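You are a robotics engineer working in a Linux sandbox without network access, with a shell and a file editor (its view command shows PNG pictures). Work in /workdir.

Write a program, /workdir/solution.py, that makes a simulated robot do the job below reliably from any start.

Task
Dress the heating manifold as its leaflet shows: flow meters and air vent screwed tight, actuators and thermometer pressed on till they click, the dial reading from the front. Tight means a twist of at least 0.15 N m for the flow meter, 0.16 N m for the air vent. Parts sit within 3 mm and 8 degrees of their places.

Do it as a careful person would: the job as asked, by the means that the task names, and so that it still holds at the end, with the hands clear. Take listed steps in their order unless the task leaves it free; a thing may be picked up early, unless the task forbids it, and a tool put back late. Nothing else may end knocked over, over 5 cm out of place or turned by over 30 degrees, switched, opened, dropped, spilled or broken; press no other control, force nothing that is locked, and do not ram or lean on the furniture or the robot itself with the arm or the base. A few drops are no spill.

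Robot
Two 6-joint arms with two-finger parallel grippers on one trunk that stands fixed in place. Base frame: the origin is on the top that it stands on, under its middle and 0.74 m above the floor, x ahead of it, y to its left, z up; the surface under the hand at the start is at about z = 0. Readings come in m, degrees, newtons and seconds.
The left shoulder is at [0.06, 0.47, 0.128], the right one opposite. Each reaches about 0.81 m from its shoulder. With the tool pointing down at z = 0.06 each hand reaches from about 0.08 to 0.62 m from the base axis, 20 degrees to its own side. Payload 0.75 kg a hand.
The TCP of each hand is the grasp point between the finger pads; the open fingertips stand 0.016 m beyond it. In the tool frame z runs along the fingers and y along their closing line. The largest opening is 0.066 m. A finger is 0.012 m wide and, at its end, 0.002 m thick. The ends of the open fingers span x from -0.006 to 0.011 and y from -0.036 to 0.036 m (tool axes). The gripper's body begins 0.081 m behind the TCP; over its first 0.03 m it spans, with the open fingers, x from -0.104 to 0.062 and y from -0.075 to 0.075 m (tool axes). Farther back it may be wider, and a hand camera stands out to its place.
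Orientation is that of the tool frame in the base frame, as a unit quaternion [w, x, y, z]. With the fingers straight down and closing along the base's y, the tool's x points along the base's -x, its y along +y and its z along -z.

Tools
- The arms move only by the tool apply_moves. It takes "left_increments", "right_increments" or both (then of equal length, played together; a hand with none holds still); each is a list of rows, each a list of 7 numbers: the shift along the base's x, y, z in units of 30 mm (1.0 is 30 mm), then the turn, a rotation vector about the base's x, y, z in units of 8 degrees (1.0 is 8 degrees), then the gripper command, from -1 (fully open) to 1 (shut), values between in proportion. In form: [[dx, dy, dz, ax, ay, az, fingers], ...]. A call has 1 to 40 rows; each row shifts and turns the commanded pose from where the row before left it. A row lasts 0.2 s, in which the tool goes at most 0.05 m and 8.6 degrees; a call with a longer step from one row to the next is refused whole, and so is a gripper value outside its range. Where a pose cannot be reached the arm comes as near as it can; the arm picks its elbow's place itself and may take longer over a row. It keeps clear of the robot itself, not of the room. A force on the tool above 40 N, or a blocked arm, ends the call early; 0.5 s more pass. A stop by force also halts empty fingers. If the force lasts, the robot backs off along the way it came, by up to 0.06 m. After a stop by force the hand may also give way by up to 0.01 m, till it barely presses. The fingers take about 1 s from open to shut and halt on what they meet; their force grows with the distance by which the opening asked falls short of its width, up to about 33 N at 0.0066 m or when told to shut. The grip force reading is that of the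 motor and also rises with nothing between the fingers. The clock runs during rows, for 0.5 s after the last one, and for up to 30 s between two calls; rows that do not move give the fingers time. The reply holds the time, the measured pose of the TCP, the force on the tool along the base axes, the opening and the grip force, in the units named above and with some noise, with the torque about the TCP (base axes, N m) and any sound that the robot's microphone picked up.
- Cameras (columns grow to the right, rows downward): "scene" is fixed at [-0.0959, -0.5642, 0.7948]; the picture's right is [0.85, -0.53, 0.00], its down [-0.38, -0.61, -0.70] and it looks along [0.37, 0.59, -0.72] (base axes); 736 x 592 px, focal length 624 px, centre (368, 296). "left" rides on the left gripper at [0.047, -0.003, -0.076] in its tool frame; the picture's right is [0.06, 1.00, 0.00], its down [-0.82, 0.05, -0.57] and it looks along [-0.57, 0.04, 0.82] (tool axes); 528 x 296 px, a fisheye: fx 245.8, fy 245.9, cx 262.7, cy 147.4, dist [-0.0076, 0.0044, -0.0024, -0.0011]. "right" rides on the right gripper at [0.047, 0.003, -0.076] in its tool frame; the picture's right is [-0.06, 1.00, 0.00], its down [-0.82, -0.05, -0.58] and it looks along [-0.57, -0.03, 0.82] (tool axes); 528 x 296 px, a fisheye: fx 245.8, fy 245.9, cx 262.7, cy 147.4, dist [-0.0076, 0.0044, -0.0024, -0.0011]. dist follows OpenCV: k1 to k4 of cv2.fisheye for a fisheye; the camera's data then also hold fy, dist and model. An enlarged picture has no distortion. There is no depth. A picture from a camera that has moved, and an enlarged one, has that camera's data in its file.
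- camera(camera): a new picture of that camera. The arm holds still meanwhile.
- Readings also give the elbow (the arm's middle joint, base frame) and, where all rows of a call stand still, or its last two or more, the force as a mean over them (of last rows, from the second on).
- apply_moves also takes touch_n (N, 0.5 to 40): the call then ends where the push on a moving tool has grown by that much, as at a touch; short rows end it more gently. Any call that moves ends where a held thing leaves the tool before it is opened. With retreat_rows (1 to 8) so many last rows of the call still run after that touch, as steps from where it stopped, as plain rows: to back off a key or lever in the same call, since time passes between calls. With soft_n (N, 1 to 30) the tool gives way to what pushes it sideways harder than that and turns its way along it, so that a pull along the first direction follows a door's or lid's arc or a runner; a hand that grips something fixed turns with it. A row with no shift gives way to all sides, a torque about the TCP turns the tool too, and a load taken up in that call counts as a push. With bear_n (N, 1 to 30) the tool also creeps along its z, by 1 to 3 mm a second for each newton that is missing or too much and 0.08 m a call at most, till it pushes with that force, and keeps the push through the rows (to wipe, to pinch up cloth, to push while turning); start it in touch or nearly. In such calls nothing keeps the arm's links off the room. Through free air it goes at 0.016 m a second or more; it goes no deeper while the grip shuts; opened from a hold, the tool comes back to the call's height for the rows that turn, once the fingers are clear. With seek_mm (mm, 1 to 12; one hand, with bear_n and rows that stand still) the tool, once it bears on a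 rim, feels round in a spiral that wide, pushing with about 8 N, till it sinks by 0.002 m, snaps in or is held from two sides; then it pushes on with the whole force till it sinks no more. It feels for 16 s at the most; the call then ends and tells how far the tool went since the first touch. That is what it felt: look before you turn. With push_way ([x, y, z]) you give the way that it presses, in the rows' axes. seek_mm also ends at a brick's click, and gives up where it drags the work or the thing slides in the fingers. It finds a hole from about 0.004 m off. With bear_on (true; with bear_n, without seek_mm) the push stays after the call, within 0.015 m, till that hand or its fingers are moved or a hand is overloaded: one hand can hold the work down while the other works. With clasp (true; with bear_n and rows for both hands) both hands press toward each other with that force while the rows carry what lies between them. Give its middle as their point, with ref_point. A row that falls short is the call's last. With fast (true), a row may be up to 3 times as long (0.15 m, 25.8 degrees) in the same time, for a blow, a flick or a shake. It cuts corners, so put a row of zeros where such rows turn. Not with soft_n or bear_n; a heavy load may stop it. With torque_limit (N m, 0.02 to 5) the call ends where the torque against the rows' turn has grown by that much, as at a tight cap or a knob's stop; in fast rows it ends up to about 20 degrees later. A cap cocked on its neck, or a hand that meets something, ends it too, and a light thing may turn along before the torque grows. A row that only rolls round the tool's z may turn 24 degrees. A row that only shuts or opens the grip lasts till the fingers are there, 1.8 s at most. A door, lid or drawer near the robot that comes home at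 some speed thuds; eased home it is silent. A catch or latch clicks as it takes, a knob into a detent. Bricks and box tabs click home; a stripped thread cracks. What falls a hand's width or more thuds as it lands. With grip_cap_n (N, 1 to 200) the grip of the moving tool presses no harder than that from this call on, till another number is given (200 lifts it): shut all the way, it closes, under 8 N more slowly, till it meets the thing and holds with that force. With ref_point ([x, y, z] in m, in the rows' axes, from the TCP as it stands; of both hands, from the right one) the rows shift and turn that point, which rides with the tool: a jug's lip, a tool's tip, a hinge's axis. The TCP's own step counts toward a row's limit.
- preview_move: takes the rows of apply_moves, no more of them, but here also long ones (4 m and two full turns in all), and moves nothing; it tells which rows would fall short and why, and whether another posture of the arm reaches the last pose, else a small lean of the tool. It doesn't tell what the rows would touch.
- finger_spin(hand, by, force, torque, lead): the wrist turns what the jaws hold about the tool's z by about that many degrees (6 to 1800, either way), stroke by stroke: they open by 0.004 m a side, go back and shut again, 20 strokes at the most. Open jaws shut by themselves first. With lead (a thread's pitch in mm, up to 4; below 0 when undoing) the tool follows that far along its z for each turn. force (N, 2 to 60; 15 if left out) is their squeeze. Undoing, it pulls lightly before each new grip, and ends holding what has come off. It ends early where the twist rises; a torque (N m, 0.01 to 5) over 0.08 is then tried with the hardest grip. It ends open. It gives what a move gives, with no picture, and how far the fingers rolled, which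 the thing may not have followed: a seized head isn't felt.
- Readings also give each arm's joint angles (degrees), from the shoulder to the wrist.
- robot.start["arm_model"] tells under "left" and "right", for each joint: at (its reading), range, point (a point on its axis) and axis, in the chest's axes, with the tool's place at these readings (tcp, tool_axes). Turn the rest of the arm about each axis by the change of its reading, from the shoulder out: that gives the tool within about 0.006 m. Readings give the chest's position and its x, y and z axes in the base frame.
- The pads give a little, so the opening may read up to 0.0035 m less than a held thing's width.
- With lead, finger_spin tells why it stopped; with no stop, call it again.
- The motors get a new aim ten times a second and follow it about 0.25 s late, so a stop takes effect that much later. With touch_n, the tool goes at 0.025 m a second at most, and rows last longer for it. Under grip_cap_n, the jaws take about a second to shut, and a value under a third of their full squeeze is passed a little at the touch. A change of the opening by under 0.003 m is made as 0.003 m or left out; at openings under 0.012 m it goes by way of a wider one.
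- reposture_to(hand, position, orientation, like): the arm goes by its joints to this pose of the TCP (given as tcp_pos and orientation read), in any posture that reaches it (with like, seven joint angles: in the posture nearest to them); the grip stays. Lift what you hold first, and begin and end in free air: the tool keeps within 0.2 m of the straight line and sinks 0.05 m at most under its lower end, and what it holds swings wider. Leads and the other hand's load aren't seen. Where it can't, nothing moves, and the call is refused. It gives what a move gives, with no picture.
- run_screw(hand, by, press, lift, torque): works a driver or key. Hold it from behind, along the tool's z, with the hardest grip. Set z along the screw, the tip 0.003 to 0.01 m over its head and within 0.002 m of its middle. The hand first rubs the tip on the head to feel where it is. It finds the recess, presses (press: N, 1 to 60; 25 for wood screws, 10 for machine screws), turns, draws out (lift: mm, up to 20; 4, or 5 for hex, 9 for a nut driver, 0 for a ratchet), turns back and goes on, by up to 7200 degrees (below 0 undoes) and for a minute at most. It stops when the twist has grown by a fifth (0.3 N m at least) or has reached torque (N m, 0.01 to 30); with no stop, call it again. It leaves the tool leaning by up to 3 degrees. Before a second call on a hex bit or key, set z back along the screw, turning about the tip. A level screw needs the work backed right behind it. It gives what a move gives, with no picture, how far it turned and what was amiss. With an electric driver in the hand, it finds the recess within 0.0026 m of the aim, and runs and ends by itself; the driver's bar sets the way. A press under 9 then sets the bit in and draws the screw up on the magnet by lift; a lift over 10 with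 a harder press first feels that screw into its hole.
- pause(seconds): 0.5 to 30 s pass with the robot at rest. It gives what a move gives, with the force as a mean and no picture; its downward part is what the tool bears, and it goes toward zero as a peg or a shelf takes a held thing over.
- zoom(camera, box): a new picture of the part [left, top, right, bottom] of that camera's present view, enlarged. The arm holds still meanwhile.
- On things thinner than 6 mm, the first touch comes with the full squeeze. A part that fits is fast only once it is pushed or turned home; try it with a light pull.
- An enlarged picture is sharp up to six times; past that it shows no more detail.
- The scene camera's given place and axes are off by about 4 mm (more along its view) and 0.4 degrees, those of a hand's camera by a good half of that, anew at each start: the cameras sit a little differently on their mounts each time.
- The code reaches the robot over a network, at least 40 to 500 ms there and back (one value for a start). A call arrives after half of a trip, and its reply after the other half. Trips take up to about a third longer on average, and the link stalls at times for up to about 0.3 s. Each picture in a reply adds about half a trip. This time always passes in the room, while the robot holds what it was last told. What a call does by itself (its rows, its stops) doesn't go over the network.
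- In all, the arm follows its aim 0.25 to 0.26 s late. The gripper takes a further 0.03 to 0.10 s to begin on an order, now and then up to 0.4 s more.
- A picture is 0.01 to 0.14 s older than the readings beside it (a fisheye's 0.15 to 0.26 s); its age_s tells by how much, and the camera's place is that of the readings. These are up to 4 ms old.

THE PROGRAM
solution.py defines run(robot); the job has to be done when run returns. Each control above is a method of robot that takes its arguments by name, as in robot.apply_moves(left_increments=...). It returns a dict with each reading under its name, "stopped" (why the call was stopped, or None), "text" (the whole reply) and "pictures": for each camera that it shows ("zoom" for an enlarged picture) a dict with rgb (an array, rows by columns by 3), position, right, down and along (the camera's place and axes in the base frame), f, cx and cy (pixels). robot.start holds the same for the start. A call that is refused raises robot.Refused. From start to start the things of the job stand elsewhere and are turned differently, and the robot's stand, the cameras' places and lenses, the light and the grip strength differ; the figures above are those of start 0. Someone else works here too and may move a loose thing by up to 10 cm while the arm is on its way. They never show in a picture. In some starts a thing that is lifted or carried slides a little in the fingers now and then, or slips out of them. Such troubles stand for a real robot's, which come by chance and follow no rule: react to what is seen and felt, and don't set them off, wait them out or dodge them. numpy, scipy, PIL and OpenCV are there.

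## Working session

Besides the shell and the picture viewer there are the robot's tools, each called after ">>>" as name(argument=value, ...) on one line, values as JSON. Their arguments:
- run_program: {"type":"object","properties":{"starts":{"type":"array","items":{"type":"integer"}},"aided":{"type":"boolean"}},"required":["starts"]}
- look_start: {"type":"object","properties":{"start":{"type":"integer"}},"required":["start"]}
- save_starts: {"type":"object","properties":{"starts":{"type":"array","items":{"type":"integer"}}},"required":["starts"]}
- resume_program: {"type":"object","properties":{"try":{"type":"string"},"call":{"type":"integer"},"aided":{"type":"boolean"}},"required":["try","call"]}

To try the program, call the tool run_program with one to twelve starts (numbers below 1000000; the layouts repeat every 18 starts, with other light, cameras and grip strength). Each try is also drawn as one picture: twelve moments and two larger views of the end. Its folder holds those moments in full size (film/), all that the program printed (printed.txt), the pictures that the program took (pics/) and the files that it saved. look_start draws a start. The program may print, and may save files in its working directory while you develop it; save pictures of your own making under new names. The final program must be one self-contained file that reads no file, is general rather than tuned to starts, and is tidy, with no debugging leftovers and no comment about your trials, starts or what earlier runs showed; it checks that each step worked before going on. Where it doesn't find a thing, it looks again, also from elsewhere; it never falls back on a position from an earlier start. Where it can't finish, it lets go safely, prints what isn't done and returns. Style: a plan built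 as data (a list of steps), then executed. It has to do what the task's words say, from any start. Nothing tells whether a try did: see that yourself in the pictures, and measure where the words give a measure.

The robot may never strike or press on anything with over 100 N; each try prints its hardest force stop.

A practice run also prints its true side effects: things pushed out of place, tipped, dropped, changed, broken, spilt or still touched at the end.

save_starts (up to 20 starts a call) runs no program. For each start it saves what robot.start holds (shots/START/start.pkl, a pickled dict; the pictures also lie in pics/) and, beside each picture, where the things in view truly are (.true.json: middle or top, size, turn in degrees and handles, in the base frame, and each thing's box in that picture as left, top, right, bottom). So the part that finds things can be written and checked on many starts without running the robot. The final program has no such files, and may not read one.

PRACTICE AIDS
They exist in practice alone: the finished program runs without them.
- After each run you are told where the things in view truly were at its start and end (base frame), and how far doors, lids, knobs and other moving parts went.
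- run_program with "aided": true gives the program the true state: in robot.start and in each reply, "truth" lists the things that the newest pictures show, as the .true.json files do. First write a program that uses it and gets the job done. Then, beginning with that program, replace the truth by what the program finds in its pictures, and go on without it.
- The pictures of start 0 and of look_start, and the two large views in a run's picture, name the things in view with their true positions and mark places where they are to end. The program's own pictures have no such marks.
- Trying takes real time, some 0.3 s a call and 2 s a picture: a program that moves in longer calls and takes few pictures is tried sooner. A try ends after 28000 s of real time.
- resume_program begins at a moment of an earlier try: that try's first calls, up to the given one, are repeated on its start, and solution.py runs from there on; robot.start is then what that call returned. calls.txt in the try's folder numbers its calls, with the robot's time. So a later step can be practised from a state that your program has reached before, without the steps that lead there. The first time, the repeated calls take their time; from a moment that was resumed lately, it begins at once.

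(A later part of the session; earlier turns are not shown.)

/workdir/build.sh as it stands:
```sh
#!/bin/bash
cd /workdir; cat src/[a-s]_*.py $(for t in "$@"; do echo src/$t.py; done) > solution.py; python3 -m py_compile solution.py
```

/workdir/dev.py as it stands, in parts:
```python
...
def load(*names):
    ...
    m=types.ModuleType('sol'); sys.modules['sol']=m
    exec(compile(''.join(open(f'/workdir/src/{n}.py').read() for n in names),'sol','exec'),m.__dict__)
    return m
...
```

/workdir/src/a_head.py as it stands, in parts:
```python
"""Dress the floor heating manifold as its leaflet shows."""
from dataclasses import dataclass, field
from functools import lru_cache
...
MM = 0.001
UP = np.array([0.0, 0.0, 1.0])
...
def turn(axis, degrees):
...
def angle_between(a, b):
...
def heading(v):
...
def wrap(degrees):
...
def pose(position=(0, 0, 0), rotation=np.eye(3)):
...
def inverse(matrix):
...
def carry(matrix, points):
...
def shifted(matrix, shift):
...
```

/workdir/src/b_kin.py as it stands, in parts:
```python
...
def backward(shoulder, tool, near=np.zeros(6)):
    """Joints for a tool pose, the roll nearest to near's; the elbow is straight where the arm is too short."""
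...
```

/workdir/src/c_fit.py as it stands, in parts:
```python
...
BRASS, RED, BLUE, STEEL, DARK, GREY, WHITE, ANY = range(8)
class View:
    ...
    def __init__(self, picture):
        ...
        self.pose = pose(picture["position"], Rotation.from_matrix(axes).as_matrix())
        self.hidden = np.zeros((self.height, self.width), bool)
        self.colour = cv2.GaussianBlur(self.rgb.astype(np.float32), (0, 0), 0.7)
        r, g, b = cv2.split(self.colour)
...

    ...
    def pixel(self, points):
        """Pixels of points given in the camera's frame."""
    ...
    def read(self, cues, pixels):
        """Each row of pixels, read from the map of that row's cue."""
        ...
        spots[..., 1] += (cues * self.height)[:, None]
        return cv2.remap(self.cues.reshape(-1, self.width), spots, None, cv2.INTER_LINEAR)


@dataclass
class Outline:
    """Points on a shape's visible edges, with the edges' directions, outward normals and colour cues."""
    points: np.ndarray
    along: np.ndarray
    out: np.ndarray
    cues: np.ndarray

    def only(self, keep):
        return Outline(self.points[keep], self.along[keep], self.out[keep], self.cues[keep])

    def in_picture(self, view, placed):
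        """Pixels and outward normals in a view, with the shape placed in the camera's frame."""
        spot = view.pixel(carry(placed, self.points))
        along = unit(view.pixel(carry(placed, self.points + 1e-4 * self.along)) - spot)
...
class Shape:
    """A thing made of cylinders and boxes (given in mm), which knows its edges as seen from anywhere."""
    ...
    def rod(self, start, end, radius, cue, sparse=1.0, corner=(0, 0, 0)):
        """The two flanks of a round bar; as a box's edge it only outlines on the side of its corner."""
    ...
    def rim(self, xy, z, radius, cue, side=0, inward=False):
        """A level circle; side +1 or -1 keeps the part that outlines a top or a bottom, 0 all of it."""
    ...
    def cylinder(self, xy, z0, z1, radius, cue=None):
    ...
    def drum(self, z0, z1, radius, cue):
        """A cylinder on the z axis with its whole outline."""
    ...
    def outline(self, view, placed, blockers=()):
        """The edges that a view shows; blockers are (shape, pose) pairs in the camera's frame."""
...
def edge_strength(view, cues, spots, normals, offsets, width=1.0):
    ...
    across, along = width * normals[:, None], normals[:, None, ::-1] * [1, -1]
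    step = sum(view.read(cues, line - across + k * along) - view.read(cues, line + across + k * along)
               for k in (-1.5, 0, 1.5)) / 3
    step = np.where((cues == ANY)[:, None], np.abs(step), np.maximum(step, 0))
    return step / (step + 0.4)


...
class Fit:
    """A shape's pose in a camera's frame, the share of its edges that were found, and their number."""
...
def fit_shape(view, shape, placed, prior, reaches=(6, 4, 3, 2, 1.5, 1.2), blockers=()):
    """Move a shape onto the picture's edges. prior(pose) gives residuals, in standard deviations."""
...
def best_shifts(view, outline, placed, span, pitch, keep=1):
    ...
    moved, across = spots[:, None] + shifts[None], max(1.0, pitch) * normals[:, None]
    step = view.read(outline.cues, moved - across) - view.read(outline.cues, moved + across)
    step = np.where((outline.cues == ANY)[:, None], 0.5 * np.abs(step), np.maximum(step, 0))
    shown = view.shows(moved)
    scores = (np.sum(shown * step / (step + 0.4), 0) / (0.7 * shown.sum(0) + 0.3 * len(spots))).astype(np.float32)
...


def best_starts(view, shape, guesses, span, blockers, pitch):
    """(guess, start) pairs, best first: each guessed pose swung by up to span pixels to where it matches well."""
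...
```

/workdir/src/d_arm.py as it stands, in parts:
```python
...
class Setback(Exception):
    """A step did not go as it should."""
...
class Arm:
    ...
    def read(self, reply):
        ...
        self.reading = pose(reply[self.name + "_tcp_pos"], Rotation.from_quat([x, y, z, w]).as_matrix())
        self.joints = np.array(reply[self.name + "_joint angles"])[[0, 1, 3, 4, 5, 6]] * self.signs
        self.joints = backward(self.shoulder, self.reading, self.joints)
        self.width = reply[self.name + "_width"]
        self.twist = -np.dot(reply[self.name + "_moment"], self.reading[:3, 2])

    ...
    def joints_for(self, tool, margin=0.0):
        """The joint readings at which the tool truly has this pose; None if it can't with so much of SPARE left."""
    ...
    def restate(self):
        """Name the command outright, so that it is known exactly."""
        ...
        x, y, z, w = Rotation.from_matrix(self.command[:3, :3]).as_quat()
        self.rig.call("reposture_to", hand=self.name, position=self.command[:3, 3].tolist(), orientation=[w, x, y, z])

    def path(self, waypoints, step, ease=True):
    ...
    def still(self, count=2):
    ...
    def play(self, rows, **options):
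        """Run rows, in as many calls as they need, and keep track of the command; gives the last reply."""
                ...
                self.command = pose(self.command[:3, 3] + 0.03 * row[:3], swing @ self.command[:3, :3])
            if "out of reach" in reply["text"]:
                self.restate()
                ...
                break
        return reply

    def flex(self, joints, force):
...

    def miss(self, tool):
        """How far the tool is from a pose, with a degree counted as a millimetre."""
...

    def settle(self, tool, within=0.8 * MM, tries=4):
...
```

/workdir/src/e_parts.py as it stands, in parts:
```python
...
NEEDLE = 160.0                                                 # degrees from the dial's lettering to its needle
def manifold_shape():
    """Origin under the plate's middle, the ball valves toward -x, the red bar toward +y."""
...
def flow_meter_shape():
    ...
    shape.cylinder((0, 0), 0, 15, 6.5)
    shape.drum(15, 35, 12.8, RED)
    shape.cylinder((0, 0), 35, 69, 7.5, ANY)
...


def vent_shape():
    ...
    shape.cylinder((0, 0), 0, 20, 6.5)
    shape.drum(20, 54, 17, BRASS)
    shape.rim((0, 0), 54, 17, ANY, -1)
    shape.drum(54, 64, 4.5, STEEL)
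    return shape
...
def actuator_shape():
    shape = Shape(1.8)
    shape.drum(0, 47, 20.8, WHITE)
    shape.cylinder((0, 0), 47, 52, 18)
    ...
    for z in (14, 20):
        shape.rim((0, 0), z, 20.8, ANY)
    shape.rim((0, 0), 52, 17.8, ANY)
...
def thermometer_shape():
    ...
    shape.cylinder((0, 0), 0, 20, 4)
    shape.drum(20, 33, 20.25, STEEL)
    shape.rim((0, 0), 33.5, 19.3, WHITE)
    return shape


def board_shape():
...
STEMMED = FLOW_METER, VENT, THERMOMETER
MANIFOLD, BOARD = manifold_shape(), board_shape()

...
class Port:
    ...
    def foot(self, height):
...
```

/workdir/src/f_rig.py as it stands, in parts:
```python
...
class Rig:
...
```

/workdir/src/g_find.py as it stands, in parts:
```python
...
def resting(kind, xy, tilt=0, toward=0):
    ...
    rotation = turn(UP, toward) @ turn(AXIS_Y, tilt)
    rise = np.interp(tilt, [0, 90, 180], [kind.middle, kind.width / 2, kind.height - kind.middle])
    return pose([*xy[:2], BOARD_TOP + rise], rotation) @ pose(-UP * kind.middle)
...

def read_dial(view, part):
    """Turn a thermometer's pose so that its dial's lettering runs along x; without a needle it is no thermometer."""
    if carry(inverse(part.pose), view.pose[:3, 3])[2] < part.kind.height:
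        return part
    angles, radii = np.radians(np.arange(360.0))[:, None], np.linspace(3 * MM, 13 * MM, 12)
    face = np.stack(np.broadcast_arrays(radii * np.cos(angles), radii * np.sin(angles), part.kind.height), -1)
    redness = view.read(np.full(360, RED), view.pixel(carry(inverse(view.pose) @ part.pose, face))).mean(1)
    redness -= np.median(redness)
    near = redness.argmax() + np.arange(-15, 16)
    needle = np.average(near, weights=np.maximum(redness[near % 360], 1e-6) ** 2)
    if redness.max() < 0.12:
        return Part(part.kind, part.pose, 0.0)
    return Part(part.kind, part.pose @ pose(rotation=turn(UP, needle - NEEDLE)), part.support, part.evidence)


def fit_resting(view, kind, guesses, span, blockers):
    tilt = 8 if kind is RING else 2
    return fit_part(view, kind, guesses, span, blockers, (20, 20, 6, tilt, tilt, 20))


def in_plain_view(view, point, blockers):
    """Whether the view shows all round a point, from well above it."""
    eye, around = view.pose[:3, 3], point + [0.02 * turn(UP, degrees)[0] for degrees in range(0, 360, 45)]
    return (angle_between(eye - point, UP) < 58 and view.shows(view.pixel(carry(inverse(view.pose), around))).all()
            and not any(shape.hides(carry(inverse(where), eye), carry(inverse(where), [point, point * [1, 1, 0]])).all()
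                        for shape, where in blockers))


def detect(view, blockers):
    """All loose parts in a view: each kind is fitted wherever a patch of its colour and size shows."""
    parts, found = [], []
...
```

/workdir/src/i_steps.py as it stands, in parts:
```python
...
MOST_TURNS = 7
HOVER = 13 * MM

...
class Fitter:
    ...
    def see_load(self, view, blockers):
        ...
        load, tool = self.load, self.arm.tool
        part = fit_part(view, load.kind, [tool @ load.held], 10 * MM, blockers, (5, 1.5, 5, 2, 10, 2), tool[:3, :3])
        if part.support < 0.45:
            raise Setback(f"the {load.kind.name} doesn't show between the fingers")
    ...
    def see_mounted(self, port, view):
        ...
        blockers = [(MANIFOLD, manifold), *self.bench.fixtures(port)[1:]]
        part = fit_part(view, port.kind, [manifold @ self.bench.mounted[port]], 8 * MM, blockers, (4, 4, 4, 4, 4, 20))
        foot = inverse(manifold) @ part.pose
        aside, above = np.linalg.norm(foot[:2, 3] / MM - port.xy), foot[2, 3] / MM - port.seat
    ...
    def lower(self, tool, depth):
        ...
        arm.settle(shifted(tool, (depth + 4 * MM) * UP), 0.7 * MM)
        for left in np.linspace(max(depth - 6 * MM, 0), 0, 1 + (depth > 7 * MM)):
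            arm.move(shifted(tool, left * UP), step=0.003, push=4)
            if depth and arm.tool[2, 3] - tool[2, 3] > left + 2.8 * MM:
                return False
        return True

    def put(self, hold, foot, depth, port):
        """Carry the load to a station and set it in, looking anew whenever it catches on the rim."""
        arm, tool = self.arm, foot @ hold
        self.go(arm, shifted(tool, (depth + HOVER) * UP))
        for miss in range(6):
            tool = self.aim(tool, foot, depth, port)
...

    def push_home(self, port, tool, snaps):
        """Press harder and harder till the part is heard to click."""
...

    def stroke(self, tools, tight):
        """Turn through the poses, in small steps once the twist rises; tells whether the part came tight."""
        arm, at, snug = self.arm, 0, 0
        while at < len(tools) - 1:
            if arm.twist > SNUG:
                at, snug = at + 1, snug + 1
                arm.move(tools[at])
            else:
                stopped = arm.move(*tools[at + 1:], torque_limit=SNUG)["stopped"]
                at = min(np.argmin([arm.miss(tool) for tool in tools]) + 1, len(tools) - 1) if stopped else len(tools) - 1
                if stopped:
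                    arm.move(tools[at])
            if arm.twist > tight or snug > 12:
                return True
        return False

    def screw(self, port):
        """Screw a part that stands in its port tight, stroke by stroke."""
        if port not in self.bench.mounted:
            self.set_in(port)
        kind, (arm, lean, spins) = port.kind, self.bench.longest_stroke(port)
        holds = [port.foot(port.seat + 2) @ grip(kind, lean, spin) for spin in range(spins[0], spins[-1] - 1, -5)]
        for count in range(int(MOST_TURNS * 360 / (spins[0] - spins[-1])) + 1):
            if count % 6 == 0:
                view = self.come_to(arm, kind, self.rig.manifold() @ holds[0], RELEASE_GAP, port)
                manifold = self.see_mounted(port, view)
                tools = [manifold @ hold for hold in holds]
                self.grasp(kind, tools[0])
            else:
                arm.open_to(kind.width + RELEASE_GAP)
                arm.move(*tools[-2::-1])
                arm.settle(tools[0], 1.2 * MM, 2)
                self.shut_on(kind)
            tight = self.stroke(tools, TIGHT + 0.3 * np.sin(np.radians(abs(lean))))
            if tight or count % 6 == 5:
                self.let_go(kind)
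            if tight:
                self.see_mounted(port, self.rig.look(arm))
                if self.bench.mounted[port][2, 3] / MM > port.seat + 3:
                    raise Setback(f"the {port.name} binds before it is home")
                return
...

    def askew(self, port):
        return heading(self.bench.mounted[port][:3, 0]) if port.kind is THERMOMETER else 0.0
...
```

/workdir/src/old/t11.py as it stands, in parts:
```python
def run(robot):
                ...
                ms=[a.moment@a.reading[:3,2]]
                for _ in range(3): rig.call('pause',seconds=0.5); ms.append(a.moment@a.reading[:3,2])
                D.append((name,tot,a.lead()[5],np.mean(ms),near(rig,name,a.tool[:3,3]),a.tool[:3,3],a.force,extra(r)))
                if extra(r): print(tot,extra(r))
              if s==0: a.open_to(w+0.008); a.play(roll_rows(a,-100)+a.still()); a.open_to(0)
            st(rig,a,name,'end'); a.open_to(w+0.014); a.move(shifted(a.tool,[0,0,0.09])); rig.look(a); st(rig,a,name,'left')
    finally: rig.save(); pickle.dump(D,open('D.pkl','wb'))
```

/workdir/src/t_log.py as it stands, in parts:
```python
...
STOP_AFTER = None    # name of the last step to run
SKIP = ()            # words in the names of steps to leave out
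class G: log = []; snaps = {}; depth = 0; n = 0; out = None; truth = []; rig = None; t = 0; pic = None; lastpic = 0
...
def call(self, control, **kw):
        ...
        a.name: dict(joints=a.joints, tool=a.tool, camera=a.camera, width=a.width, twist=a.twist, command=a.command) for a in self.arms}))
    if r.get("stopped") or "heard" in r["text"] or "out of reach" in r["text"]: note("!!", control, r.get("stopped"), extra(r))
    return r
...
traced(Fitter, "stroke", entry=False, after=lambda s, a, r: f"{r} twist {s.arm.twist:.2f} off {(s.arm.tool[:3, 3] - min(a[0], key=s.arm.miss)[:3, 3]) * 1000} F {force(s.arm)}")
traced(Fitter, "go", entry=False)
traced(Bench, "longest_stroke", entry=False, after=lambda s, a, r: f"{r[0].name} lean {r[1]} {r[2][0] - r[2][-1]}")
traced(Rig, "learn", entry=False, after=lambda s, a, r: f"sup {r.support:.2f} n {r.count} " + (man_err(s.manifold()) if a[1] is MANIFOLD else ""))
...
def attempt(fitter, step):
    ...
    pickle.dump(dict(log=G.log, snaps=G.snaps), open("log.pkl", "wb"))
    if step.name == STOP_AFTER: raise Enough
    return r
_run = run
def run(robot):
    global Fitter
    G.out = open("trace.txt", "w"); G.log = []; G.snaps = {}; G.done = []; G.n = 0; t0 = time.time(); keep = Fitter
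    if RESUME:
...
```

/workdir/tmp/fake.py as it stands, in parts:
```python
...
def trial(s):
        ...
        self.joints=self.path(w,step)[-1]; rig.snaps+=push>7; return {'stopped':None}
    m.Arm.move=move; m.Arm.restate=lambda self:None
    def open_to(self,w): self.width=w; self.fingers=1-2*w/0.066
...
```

```bash
cd /workdir; python3 - <<'E'
def sub(p,old,new):
    s=open(p).read(); assert s.count(old)==1,(p,old,s.count(old)); open(p,'w').write(s.replace(old,new))
sub('src/e_parts.py','''    shape.drum(20, 54, 17, BRASS)
    shape.rim((0, 0), 54, 17, ANY, -1)
    shape.drum(54, 64, 4.5, STEEL)''','''    shape.drum(20, 53, 16.6, BRASS)
    shape.cylinder((0, 0), 53, 56, 14.9)
    shape.rim((0, 0), 56, 14.9, ANY)
    shape.drum(56, 64, 4.5, GREY)''')
sub('src/e_parts.py','''    shape.drum(20, 33, 20.25, STEEL)
    shape.rim((0, 0), 33.5, 19.3, WHITE)
    return shape
''','''    shape.drum(20, 32.5, 20, STEEL)
    shape.rim((0, 0), 33.5, 18.7, WHITE)
    return shape


def dial_shape():
    """The ticks and the needle of the thermometer's dial, whose lettering runs along x."""
    shape, face = Shape(0.8), 33.5 * UP
    shape.cylinder((0, 0), 20, 33, 20)
    for degrees in range(-30, 211, 20):
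        out, across, _ = turn(UP, degrees).T
        shape.rod(face + 15 * out, face + 17.2 * out, 0.45, DARK)
        shape.rod(face + 16.1 * out - 0.2 * across, face + 16.1 * out + 0.2 * across, 1.35, DARK)
    shape.rod(face, face + 11 * turn(UP, NEEDLE)[:, 0], 0.45, RED, 1.5)
    return shape
''')
sub('src/e_parts.py','MANIFOLD, BOARD = manifold_shape(), board_shape()','MANIFOLD, BOARD, DIAL = manifold_shape(), board_shape(), dial_shape()')
sub('src/c_fit.py','''        self.hidden = np.zeros((self.height, self.width), bool)
''','''        self.hidden, self.leniency = np.zeros((self.height, self.width), bool), 0.0
''')
sub('src/c_fit.py','''        return cv2.remap(self.cues.reshape(-1, self.width), spots, None, cv2.INTER_LINEAR)
''','''        return cv2.remap(self.cues.reshape(-1, self.width), spots, None, cv2.INTER_LINEAR)

    def contrast(self, cues, inner, outer, unsigned=1.0):
        """How far rows of pixels exceed others in their cue, or else differ in brightness; all are means of lists."""
        def step(maps):
            return np.mean([self.read(maps, a) - self.read(maps, b) for a, b in zip(inner, outer)], 0)

        own = step(cues)
        own = np.where((cues == ANY)[:, None], unsigned * np.abs(own), np.maximum(own, 0))
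        return np.maximum(own, self.leniency * unsigned * np.abs(step(0 * cues + ANY))) if self.leniency else own

    def lenient(self):
        """The view for things with no telling background: any edge counts, though less than one of the right cue."""
        view = copy(self)
        view.leniency = 0.6
        return view
''')
sub('src/c_fit.py','''    step = sum(view.read(cues, line - across + k * along) - view.read(cues, line + across + k * along)
               for k in (-1.5, 0, 1.5)) / 3
    step = np.where((cues == ANY)[:, None], np.abs(step), np.maximum(step, 0))
''','''    step = view.contrast(cues, *([line + side * across + k * along for k in (-1.5, 0, 1.5)] for side in (-1, 1)))
''')
sub('src/c_fit.py','''    step = view.read(outline.cues, moved - across) - view.read(outline.cues, moved + across)
    step = np.where((outline.cues == ANY)[:, None], 0.5 * np.abs(step), np.maximum(step, 0))
''','''    step = view.contrast(outline.cues, [moved - across], [moved + across], 0.5)
''')
sub('src/a_head.py','from dataclasses','from copy import copy\nfrom dataclasses')
s=open('src/g_find.py').read()
a=s.index('def read_dial'); b=s.index('def in_plain_view')
s=s[:a]+'''def read_dial(view, part):
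    """Turn a thermometer's pose so that its dial's lettering runs along x; without a needle it is no thermometer."""
    if carry(inverse(part.pose), view.pose[:3, 3])[2] < part.kind.height:
        return part
    placed = inverse(view.pose) @ part.pose
    angles, radii = np.radians(np.arange(360.0))[:, None], np.linspace(3 * MM, 13 * MM, 12)
    face = np.stack(np.broadcast_arrays(radii * np.cos(angles), radii * np.sin(angles), part.kind.height), -1)
    redness = view.read(np.full(360, RED), view.pixel(carry(placed, face))).mean(1)
    redness -= np.median(redness)
    if redness.max() < 0.12:
        return Part(part.kind, part.pose, 0.0)
    near = redness.argmax() + np.arange(-15, 16)
    placed = placed @ pose(rotation=turn(UP, np.average(near, weights=np.maximum(redness[near % 360], 0) ** 2) - NEEDLE))
    strict = copy(view)
    strict.leniency = 0.0
    prior = gaussian_prior(placed, np.diag([4 * MM] * 3 + [0.1, 0.1, 0.15]) ** 2)
    guesses = [placed @ pose(rotation=turn(UP, degrees)) for degrees in (0, -5, 5)]
    starts = best_starts(strict, DIAL, guesses, 2.5 * MM * view.f / np.linalg.norm(placed[:3, 3]), (), 1.0)[:2]
    fits = [fit_shape(strict, DIAL, start, prior, (2, 1.5, 1.2, 1.2)) for _, start in starts]
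    fit = max(fits, key=lambda fit: fit.support, default=Fit(placed))
    return Part(part.kind, view.pose @ (fit.placed if fit.support > 0.7 else placed), max(part.support, fit.support),
                part.evidence + 60 * (fit.support > 0.7))


def fit_resting(view, kind, guesses, span, blockers):
    tilt = 8 if kind is RING else 2
    return fit_part(view, kind, guesses, span, blockers, (20, 20, 4, tilt, tilt, 20))


'''+s[b:]
s=s.replace("[kind.middle, kind.width / 2, kind.height - kind.middle])","[kind.middle + 5 * MM * (kind in STEMMED), kind.width / 2, kind.height - kind.middle])")
open('src/g_find.py','w').write(s)
E
cat > tmp/refit.py <<'E'
from L import *
from multiprocessing import Pool
runs=sys.argv[1].split(','); kind=[k for k in m.KINDS if sys.argv[2] in k.name][0]; step=int(sys.argv[3]) if len(sys.argv)>3 else 1
def one(a):
    d,n=a; R=RS[d]; out=[]; v=R.view(n)
    for f in R.log[n]['fits']:
        if f['kind']!=kind.name or 'guesses' not in f: continue
        v.pose=f['eye']; span,doubt,*ax=f['args']; ts=[t for t in R.truth(n) if t['name']==kind.name]
        mode='hand' if ax else 'rest' if doubt[0]>10 else 'port'
        if mode=='rest': p=m.fit_resting(v,kind,f['guesses'],span,R.blockers(f))
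        else: p=m.fit_part(v.lenient(),kind,f['guesses'],span,R.blockers(f),doubt,*ax)
        c=m.carry(p.pose,m.UP*kind.height/2); t=min(ts,key=lambda t:np.linalg.norm(c-t['centre'])) if ts else None
        M=[q for q in R.truth(n) if q['name']=='heating manifold']; off=np.array([*(R.log[n]['manifold'][:2,3]-M[0]['centre'][:2]),0]) if M and mode!='rest' else 0
        out.append(f"{d} {n} {mode} sup {p.support:.2f} ev {p.evidence:4.0f} tilt {p.tilt:4.1f} "+(f"true {t['tilt']} err {(c-t['centre']-off)*1000} "+(f"dyaw {m.wrap(m.heading(p.pose[:3,0])-t['yaw']):.1f}" if kind is m.THERMOMETER else '') if t else ''))
    return out
RS={d:Run(d) for d in runs}
jobs=[(d,n) for d,R in RS.items() for n,e in R.log.items() if any(f['kind']==kind.name and 'guesses' in f for f in e.get('fits',[]))][::step]
for o in Pool(2).imap(one,jobs): print('\n'.join(o))
E
cd tmp; export OMP_NUM_THREADS=1; python3 refit.py 026 vent; python3 refit.py 026 therm 2
```

```text
026 497 rest sup 0.82 ev  195 tilt  0.3 true 0 err [ 2.4 -1.1 -0.1] 
026 506 hand sup 0.72 ev   77 tilt  0.6 true 1 err [ 0.7  2.4 -0.1] 
026 520 rest sup 0.82 ev  195 tilt  0.3 true 0 err [ 2.4 -1.1 -0.3] 
026 526 hand sup 0.84 ev  118 tilt  0.8 true 1 err [0.2 1.8 0.1] 
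026 542 rest sup 0.87 ev  222 tilt  0.2 true 0 err [ 3.3 -1.5 -0.1] 
026 550 rest sup 0.80 ev  184 tilt  0.2 true 0 err [ 2.9 -1.4 -0.2] 
026 556 hand sup 0.92 ev  142 tilt  0.6 true 0 err [-0.3  0.7  0.2] 
026 563 port sup 0.00 ev    0 tilt  0.0 true 90 err [-74.2 -40.4  97.5] 
026 1049 rest sup 1.00 ev  101 tilt  0.4 true 0 err [ 2.3 -1.1 -0.3] dyaw 0.4
026 1057 hand sup 0.99 ev  154 tilt  5.5 true 6 err [-0.2  1.2 -0.2] dyaw -0.5
026 1074 hand sup 0.98 ev  141 tilt  5.1 true 5 err [-0.2  2.1  0.3] dyaw -0.6
026 1096 rest sup 1.00 ev  111 tilt  0.3 true 0 err [ 2.3 -0.6 -0.3] dyaw 0.1
026 1104 hand sup 0.99 ev  143 tilt  5.2 true 6 err [-0.   1.6  0.4] dyaw -0.8
026 1124 hand sup 0.99 ev   90 tilt  1.7 true 2 err [ 0.7  1.4 -1. ] dyaw -0.7
026 1133 hand sup 0.99 ev  170 tilt  3.4 true 4 err [-0.6  2.4  0.4] dyaw -0.3
026 1147 hand sup 0.99 ev  180 tilt  3.2 true 4 err [-0.4  0.3  0.1] dyaw -0.2
026 1158 hand sup 0.99 ev  193 tilt  3.2 true 4 err [-0.3  1.1  0.4] dyaw -0.6
026 1182 hand sup 0.99 ev   88 tilt  1.4 true 3 err [ 1.4  0.6 -1.9] dyaw -0.3
026 1197 rest sup 1.00 ev  116 tilt  0.3 true 0 err [ 2.7 -0.6  0.1] dyaw 0.2
026 1205 hand sup 0.99 ev  127 tilt  5.4 true 6 err [ 0.2  0.5 -0.9] dyaw -0.9
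026 1225 hand sup 0.99 ev  117 tilt  3.1 true 4 err [-0.2  0.7 -0.3] dyaw -0.0
026 1245 hand sup 1.00 ev   86 tilt  1.9 true 4 err [ 0.6  0.8 -1.6] dyaw -0.6
026 1262 rest sup 1.00 ev  108 tilt  0.3 true 0 err [ 2.9 -0.9  0.2] dyaw -0.1
026 1271 hand sup 1.00 ev  137 tilt  5.3 true 6 err [-0.3  1.1 -0.2] dyaw 0.1
026 1290 hand sup 0.99 ev  132 tilt  1.5 true 2 err [ 0.2  1.4 -0.4] dyaw -0.4
026 1297 hand sup 0.99 ev  156 tilt  3.5 true 4 err [-0.3  1.4 -0.2] dyaw -0.4
026 1315 hand sup 0.99 ev  185 tilt  3.1 true 4 err [ 0.2  1.  -0.6] dyaw -0.9
026 1328 hand sup 0.99 ev  173 tilt  3.3 true 4 err [ 0.3  0.8 -0.3] dyaw -0.3
026 1355 hand sup 0.99 ev  111 tilt  2.9 true 3 err [ 0.4  1.3 -0.2] dyaw -0.6
```

```bash
cd /workdir/tmp; export OMP_NUM_THREADS=1; sed -i 's/shape.drum(15, 35, 12.8, RED)/shape.drum(15, 35, 13.05, RED)/; s/shape.drum(0, 47, 20.8, WHITE)/shape.drum(0, 47, 21, WHITE)/; s/shape.rim((0, 0), z, 20.8, ANY)/shape.rim((0, 0), z, 21, ANY)/' ../src/e_parts.py; python3 refit.py 026 flow 6; python3 refit.py 026 actu; python3 refit.py 026 ring
```

```text
026 46 rest sup 0.88 ev  149 tilt  1.1 true 0 err [ 2.3 -2.9 -2.5] 
026 152 port sup 0.90 ev  155 tilt  0.1 true 0 err [ 0.7  0.4 -1.5] 
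026 183 hand sup 0.87 ev  104 tilt  1.2 true 1 err [-0.1  0.6 -1. ] 
026 209 hand sup 0.86 ev  103 tilt  1.1 true 1 err [-0.1  0.6 -1.5] 
026 228 hand sup 0.87 ev  106 tilt  0.9 true 1 err [-0.5 -0.1 -1.2] 
026 254 hand sup 0.82 ev   92 tilt  1.2 true 1 err [ 0.6  0.6 -1.9] 
026 298 port sup 0.97 ev  183 tilt  0.5 true 0 err [-0.6  0.1 -1.9] 
026 363 hand sup 0.85 ev   97 tilt  1.3 true 0 err [-0.1  0.8 -1.9] 
026 394 hand sup 0.86 ev  101 tilt  1.0 true 0 err [ 0.1  0.3 -1. ] 
026 490 port sup 0.64 ev   51 tilt  1.8 true 0 err [-1.5  1.2 -0.1] 
026 983 rest sup 0.94 ev  433 tilt  0.6 true 0 err [ 7.2 -1.4 -1.4] 
026 989 hand sup 0.90 ev  282 tilt  1.3 true 1 err [ 0.4  0.  -1.6] 
026 991 hand sup 0.87 ev  265 tilt  0.1 true 1 err [-0.2 -0.8 -1.6] 
026 998 port sup 0.94 ev  433 tilt  0.8 true 0 err [-0.  -0.3 -1.2] 
026 1004 rest sup 0.93 ev  429 tilt  0.7 true 0 err [ 8.6 -1.7 -1.4] 
026 1010 hand sup 0.88 ev  275 tilt  0.2 true 1 err [-0.4  0.6 -1.8] 
026 1021 port sup 0.95 ev  443 tilt  0.5 true 0 err [-0.2  0.1 -1.5] 
026 1027 rest sup 0.94 ev  433 tilt  0.6 true 0 err [ 9.  -1.7 -1.6] 
026 1033 hand sup 0.90 ev  282 tilt  0.4 true 0 err [-0.9  0.8 -2. ] 
026 1042 port sup 0.94 ev  433 tilt  0.5 true 0 err [-0.4  0.7 -1.4] 
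026 919 rest sup 0.82 ev  201 tilt  2.0 true 0 err [ 8.5  1.  -0. ] 
026 925 hand sup 0.69 ev   99 tilt  0.7 true 1 err [ 0.7 -0.4  1. ] 
026 927 hand sup 0.72 ev  112 tilt  0.6 true 0 err [ 0.3 -0.   0.3] 
026 934 port sup 0.87 ev  190 tilt  0.7 true 0 err [-0.1 -0.7 -0.5] 
026 940 rest sup 0.83 ev  210 tilt  1.6 true 0 err [ 7.3 -0.8  0.3] 
026 946 hand sup 0.71 ev  108 tilt  1.3 true 1 err [-0.4  1.1  0.5] 
026 955 port sup 0.86 ev  187 tilt  0.7 true 0 err [ 0.1  1.  -0.3] 
026 961 rest sup 0.87 ev  231 tilt  1.4 true 0 err [7.7 0.9 0.3] 
026 967 hand sup 0.76 ev  144 tilt  2.5 true 1 err [-0.4  1.3  0.8] 
026 977 port sup 0.91 ev  216 tilt  1.3 true 0 err [ 0.7  1.3 -0.5] 
```

```bash
cd /workdir/tmp; export OMP_NUM_THREADS=1; sed -i 's/shape.drum(15, 35, 13.05, RED)/shape.drum(15, 35, 12.65, RED)/; s/shape.drum(0, 47, 21, WHITE)/shape.drum(0, 47, 20.55, WHITE)/; s/shape.rim((0, 0), z, 21, ANY)/shape.rim((0, 0), z, 20.55, ANY)/' ../src/e_parts.py; python3 refit.py 026 flow 6; python3 refit.py 026 actu; python3 L.py 026 52 183 989 927 490 934
```

```text
026 46 rest sup 0.87 ev  144 tilt  1.1 true 0 err [ 1.5 -3.3 -1.3] 
026 152 port sup 0.93 ev  166 tilt  0.7 true 0 err [ 1.  -0.6  0.3] 
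026 183 hand sup 0.86 ev  102 tilt  0.8 true 1 err [-0.1  0.4 -1.3] 
026 209 hand sup 0.87 ev  104 tilt  0.8 true 1 err [-0.2  0.4 -1.6] 
026 228 hand sup 0.87 ev  107 tilt  0.8 true 1 err [-0.6 -0.3 -1.3] 
026 254 hand sup 0.85 ev  100 tilt  0.9 true 1 err [ 0.5  0.3 -2.1] 
026 298 port sup 0.93 ev  166 tilt  0.5 true 0 err [-1.  -0.6 -0.3] 
026 363 hand sup 0.80 ev   85 tilt  0.7 true 0 err [-0.2  0.6 -2.1] 
026 394 hand sup 0.82 ev   90 tilt  0.4 true 0 err [-0.   0.1 -1.1] 
026 490 port sup 0.65 ev   58 tilt  1.9 true 0 err [-1.3  2.3  1.7] 
026 983 rest sup 0.97 ev  448 tilt  0.4 true 0 err [ 6.7 -1.   0.5] 
026 989 hand sup 0.84 ev  236 tilt  0.8 true 1 err [ 0.1  0.4 -1.2] 
026 991 hand sup 0.83 ev  229 tilt  0.5 true 1 err [-0.5 -0.4 -1. ] 
026 998 port sup 0.93 ev  425 tilt  0.6 true 0 err [-0.5  0.3  0.6] 
026 1004 rest sup 0.97 ev  448 tilt  0.5 true 0 err [ 8.  -1.2  0.5] 
026 1010 hand sup 0.81 ev  214 tilt  0.2 true 1 err [-1.   0.9 -0.7] 
026 1021 port sup 0.98 ev  468 tilt  0.3 true 0 err [-0.9  0.4  0.5] 
026 1027 rest sup 0.97 ev  448 tilt  0.5 true 0 err [ 8.3 -1.3  0.5] 
026 1033 hand sup 0.88 ev  263 tilt  0.1 true 0 err [-1.3  1.  -1.5] 
026 1042 port sup 0.97 ev  464 tilt  0.3 true 0 err [-1.1  0.9  0.5] 
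```

View /workdir/tmp/o.png

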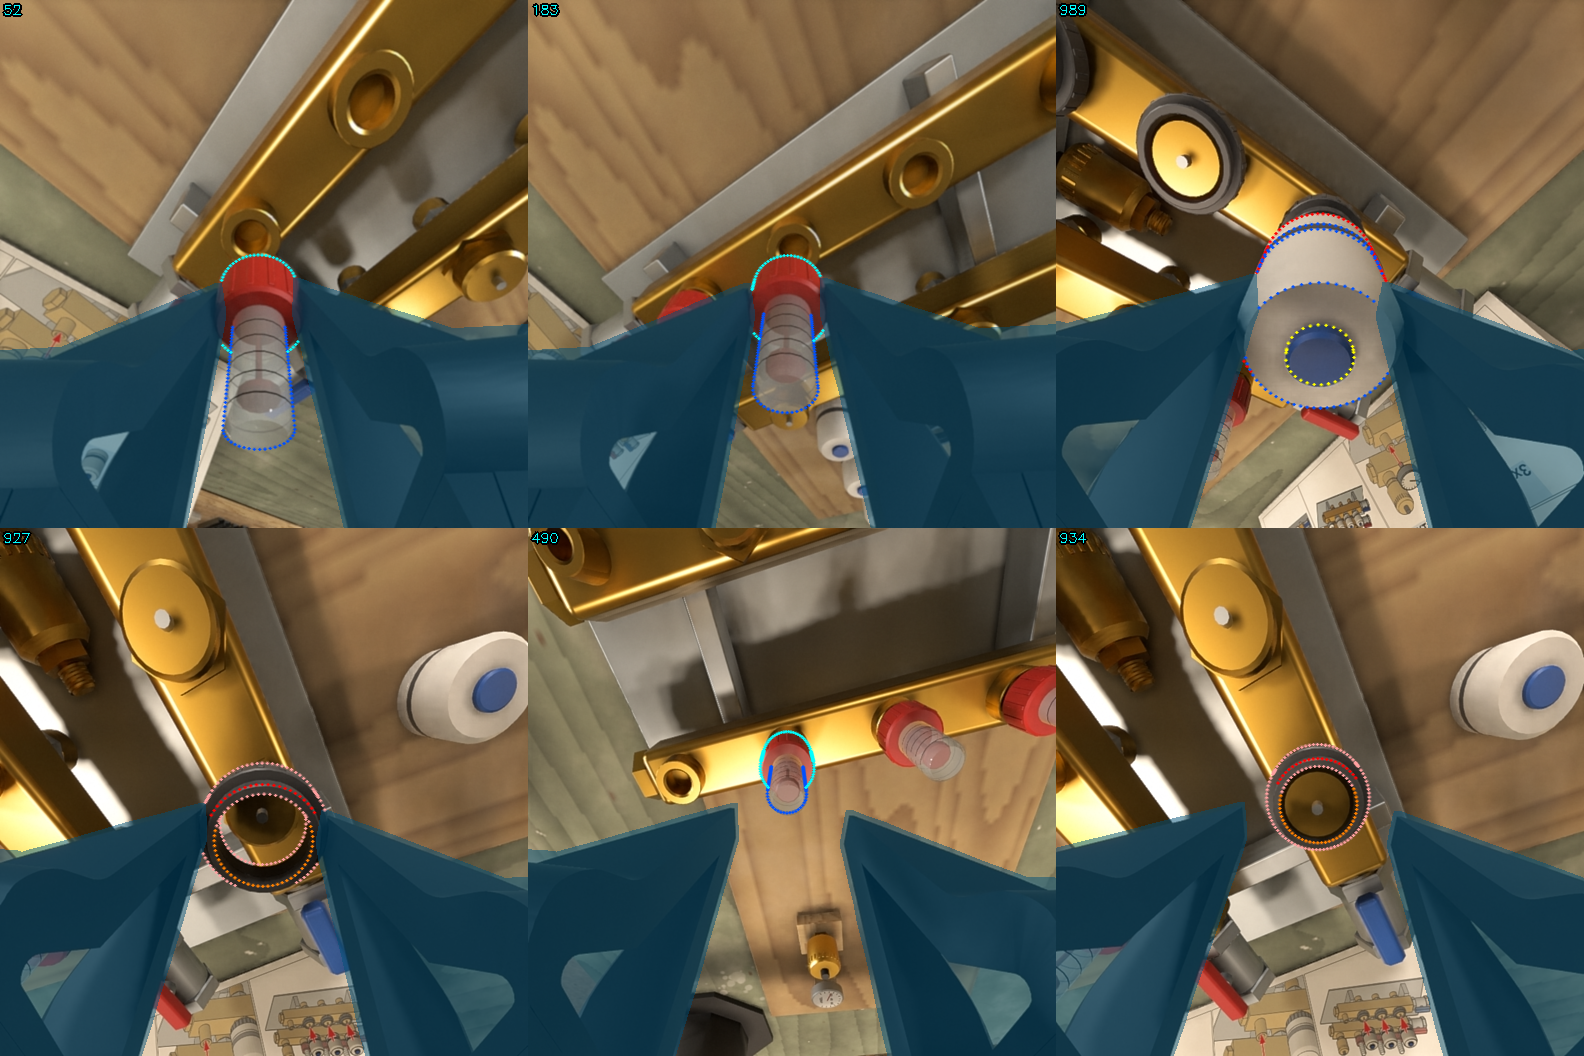

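```bash
cd /workdir; cat > tmp/ed.py <<'E'
def sub(p,old,new):
    p='/workdir/src/'+p+'.py'; s=open(p).read(); assert s.count(old)==1,(p,old,s.count(old)); open(p,'w').write(s.replace(old,new))
def between(p,a,b,new):
    p='/workdir/src/'+p+'.py'; s=open(p).read(); assert s.count(a)==1,(p,a,s.count(a)); i=s.index(a); j=s.index(b,i+1) if b else len(s); open(p,'w').write(s[:i]+new+s[j:])
E
cd tmp; python3 - <<'E'
from ed import *
sub('d_arm','''        self.joints = np.array(reply[self.name + "_joint angles"])[[0, 1, 3, 4, 5, 6]] * self.signs
        self.joints = backward(self.shoulder, self.reading, self.joints)
''','''        self.posture = [float(angle) for angle in reply[self.name + "_joint angles"]]
        self.joints = backward(self.shoulder, self.reading, np.delete(self.posture, 2) * self.signs)
''')
sub('d_arm','''        self.rig.call("reposture_to", hand=self.name, position=self.command[:3, 3].tolist(), orientation=[w, x, y, z])
''','''        self.rig.call("reposture_to", hand=self.name, position=self.command[:3, 3].tolist(), orientation=[w, x, y, z],
                      like=self.posture)
''')
between('d_arm','''            if "out of reach" in reply["text"]:''','''        return reply
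''','''            if reply["stopped"] or "out of reach" in reply["text"]:
                self.restate()
                if not (reply["stopped"] and options):
                    raise Setback(f"the {self.name} arm was stopped: {reply['stopped'] or 'out of reach'}")
                break
''')
sub('d_arm','''    def miss(self, tool):''','''    def sweep(self, tools, pace, **options):
        """Turn through poses round a part; if they share the tool's axis, just roll, by pace degrees a row."""
        if any(angle_between(tool[:3, 2], self.tool[:3, 2]) > 3 for tool in tools) or self.leaning:
            return self.move(*tools, **options)
        degrees = self.joints_for(tools[-1])[5] - self.joints[5]
        count = 1 + int(abs(degrees) / pace)
        row = [0, 0, 0, *self.command[:3, 2] * degrees / count / 8, self.fingers]
        return self.play([row] * count + self.still(), **options)

    def feel_in(self):
        """Bear down and feel round till the held part sinks into its hole."""
        self.play(self.still(4), bear_n=5, seek_mm=4, push_way=[0, 0, -1])
        self.restate()

    def miss(self, tool):''')
sub('d_arm','''if they share the tool's axis, just roll, by pace degrees a row."""
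        if any(angle_between(tool[:3, 2], self.tool[:3, 2]) > 3 for tool in tools) or self.leaning:''','''where the tool stands upright it just rolls, by pace degrees a row."""
        if angle_between(tools[-1][:3, 2], -UP) > 4:''')
between('i_steps','''    def stroke(self, tools, tight):''','''    def askew(''','''    def stroke(self, tools, tight):
        """Turn through the poses, in small steps once the twist rises; tells whether the part came tight."""
        arm, snug = self.arm, 0
        if not arm.sweep(tools[1:], 12, torque_limit=SNUG)["stopped"] and arm.twist < SNUG:
            return False
        for tool in tools[min(np.argmin([arm.miss(tool) for tool in tools]) + 1, len(tools) - 1):]:
            arm.sweep([tool], 12)
            snug += arm.twist > SNUG
            if arm.twist > tight or snug > 10:
                return True
        return False

    def screw(self, port):
        """Screw a part that stands in its port tight, stroke by stroke."""
        if port not in self.bench.mounted:
            self.set_in(port)
        kind, (arm, lean, spins) = port.kind, self.bench.longest_stroke(port)
        spins = np.linspace(spins[0], spins[-1], 1 + (spins[0] - spins[-1]) // 6)
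        holds = [port.foot(port.seat + 2) @ grip(kind, lean, spin) for spin in spins]
        for count in range(int(MOST_TURNS * 360 / np.ptp(spins)) + 1):
            if count % 6 == 0:
                view = self.come_to(arm, kind, self.rig.manifold() @ holds[0], RELEASE_GAP, port)
                manifold = self.see_mounted(port, view)
                tools = [manifold @ hold for hold in holds]
                self.grasp(kind, tools[0])
            else:
                arm.open_to(kind.width + RELEASE_GAP)
                arm.sweep(tools[-2::-1], 23)
                arm.settle(tools[0], 2 * MM, 2)
                self.shut_on(kind)
            tight = self.stroke(tools, TIGHT + 0.3 * np.sin(np.radians(abs(lean))))
            if tight or count % 6 == 5:
                self.let_go(kind)
            if tight:
                self.see_mounted(port, self.rig.look(arm))
                if self.bench.mounted[port][2, 3] / MM > port.seat + 3:
                    raise Setback(f"the {port.name} binds before it is home")
                return
        raise Setback(f"the {port.name} doesn't come tight")

''')
between('i_steps','''        for left in np.linspace(max(depth - 6''','''    def put(self''','''        for left in np.linspace(max(depth - 6 * MM, 0), 0, 1 + (depth > 7 * MM)):
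            arm.move(shifted(tool, left * UP), step=0.003, push=4)
            if depth and arm.tool[2, 3] - tool[2, 3] > left + CAUGHT:
                arm.feel_in()
                return arm.tool[2, 3] - tool[2, 3] < CAUGHT
        return True

''')
between('i_steps','''        for miss in range(6):''','''    def push_home''','''        for _ in range(3):
            tool = self.aim(tool, foot, depth, port)
            if self.lower(tool, depth):
                return shifted(tool, (arm.tool - tool)[:3, 3] * [1, 1, 0])
            arm.move(shifted(tool, (depth + HOVER) * UP), step=0.005)
        raise Setback(f"the {self.load.kind.name} doesn't go in")

''')
sub('i_steps','HOVER = 13 * MM','HOVER, CAUGHT = 13 * MM, 2.5 * MM')
sub('i_steps','''        part = fit_part(view, load.kind, [tool @ load.held], 10 * MM, blockers, (5, 1.5, 5, 2, 10, 2), tool[:3, :3])
''','''        part = fit_part(view.lenient(), load.kind, [tool @ load.held], 10 * MM, blockers, (5, 1.5, 5, 2, 8, 2),
                        tool[:3, :3])
''')
sub('i_steps','''        part = fit_part(view, port.kind, [manifold @ self.bench.mounted[port]], 8 * MM, blockers, (4, 4, 4, 4, 4, 20))
''','''        part = fit_part(view.lenient(), port.kind, [manifold @ self.bench.mounted[port]], 8 * MM, blockers,
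                        (4, 4, 4, 3, 3, 20))
''')
sub('t_log','''if r.get("stopped") or "heard" in r["text"] or "out of reach" in r["text"]: note("!!", control, r.get("stopped"), extra(r))''','''if r.get("stopped") or "heard" in r["text"] or "out of reach" in r["text"] or "seek_mm" in kw: note("!!", extra(r).replace("; the commanded pose is now the measured one", ""))
    if time.time() - G.t0 > CAP: note("CAP"); raise Enough''')
sub('t_log','''SKIP = () ''','''CAP, TRIES = 2700, 3
SKIP = () ''')
sub('t_log','t0 = time.time(); keep','t0 = G.t0 = time.time(); keep')
sub('t_log','''    if step.name == STOP_AFTER: raise Enough
''','''    if step.name == STOP_AFTER: raise Enough
    if not r and step.name.startswith("set in"): G.done += [v + step.name[6:] for v in ("screw tight", "press home")]
''')
sub('t_log','''traced(Fitter, "go", entry=False)''','''traced(Fitter, "go", entry=False)
traced(Arm, "sweep", entry=False, after=lambda s, a, r: f"n {len(a[0])} roll {s.joints[5]:.0f} twist {s.twist:.2f} miss {s.miss(a[0][-1]) * 1000:.1f}")''')
E
cd ..; ./build.sh t_log; cd tmp; sed -i 's/    m.Arm.move=move;/    m.Arm.sweep=lambda self,t,p,**o:move(self,*t)\n    m.Arm.move=move;/' fake.py; OMP_NUM_THREADS=1 python3 fake.py 8 9
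```

```text
8: 15s flo1:r16 (l0 310) flo2:r8 (r8 130) flo3:r0 (r0 310) airt:r0 (r0 310) ada3:l8 ada2:l0 ada1:l0 act3:l16 act2:l0 act1:l0 ther:r0
9: 17s flo1:r0 (r0 310) flo2:r0 (r0 310) flo3:r0 (r0 310) airt:r0 (r0 310) ada1:l8 ada2:l0 ada3:l8 act1:l8 act2:l8 act3:l48>up act3:l48>up act3:l48>up act3:l0 ther:r0
     set in the actuator 3: the left hand has no clear way to [0.39 0.31 0.05]
```

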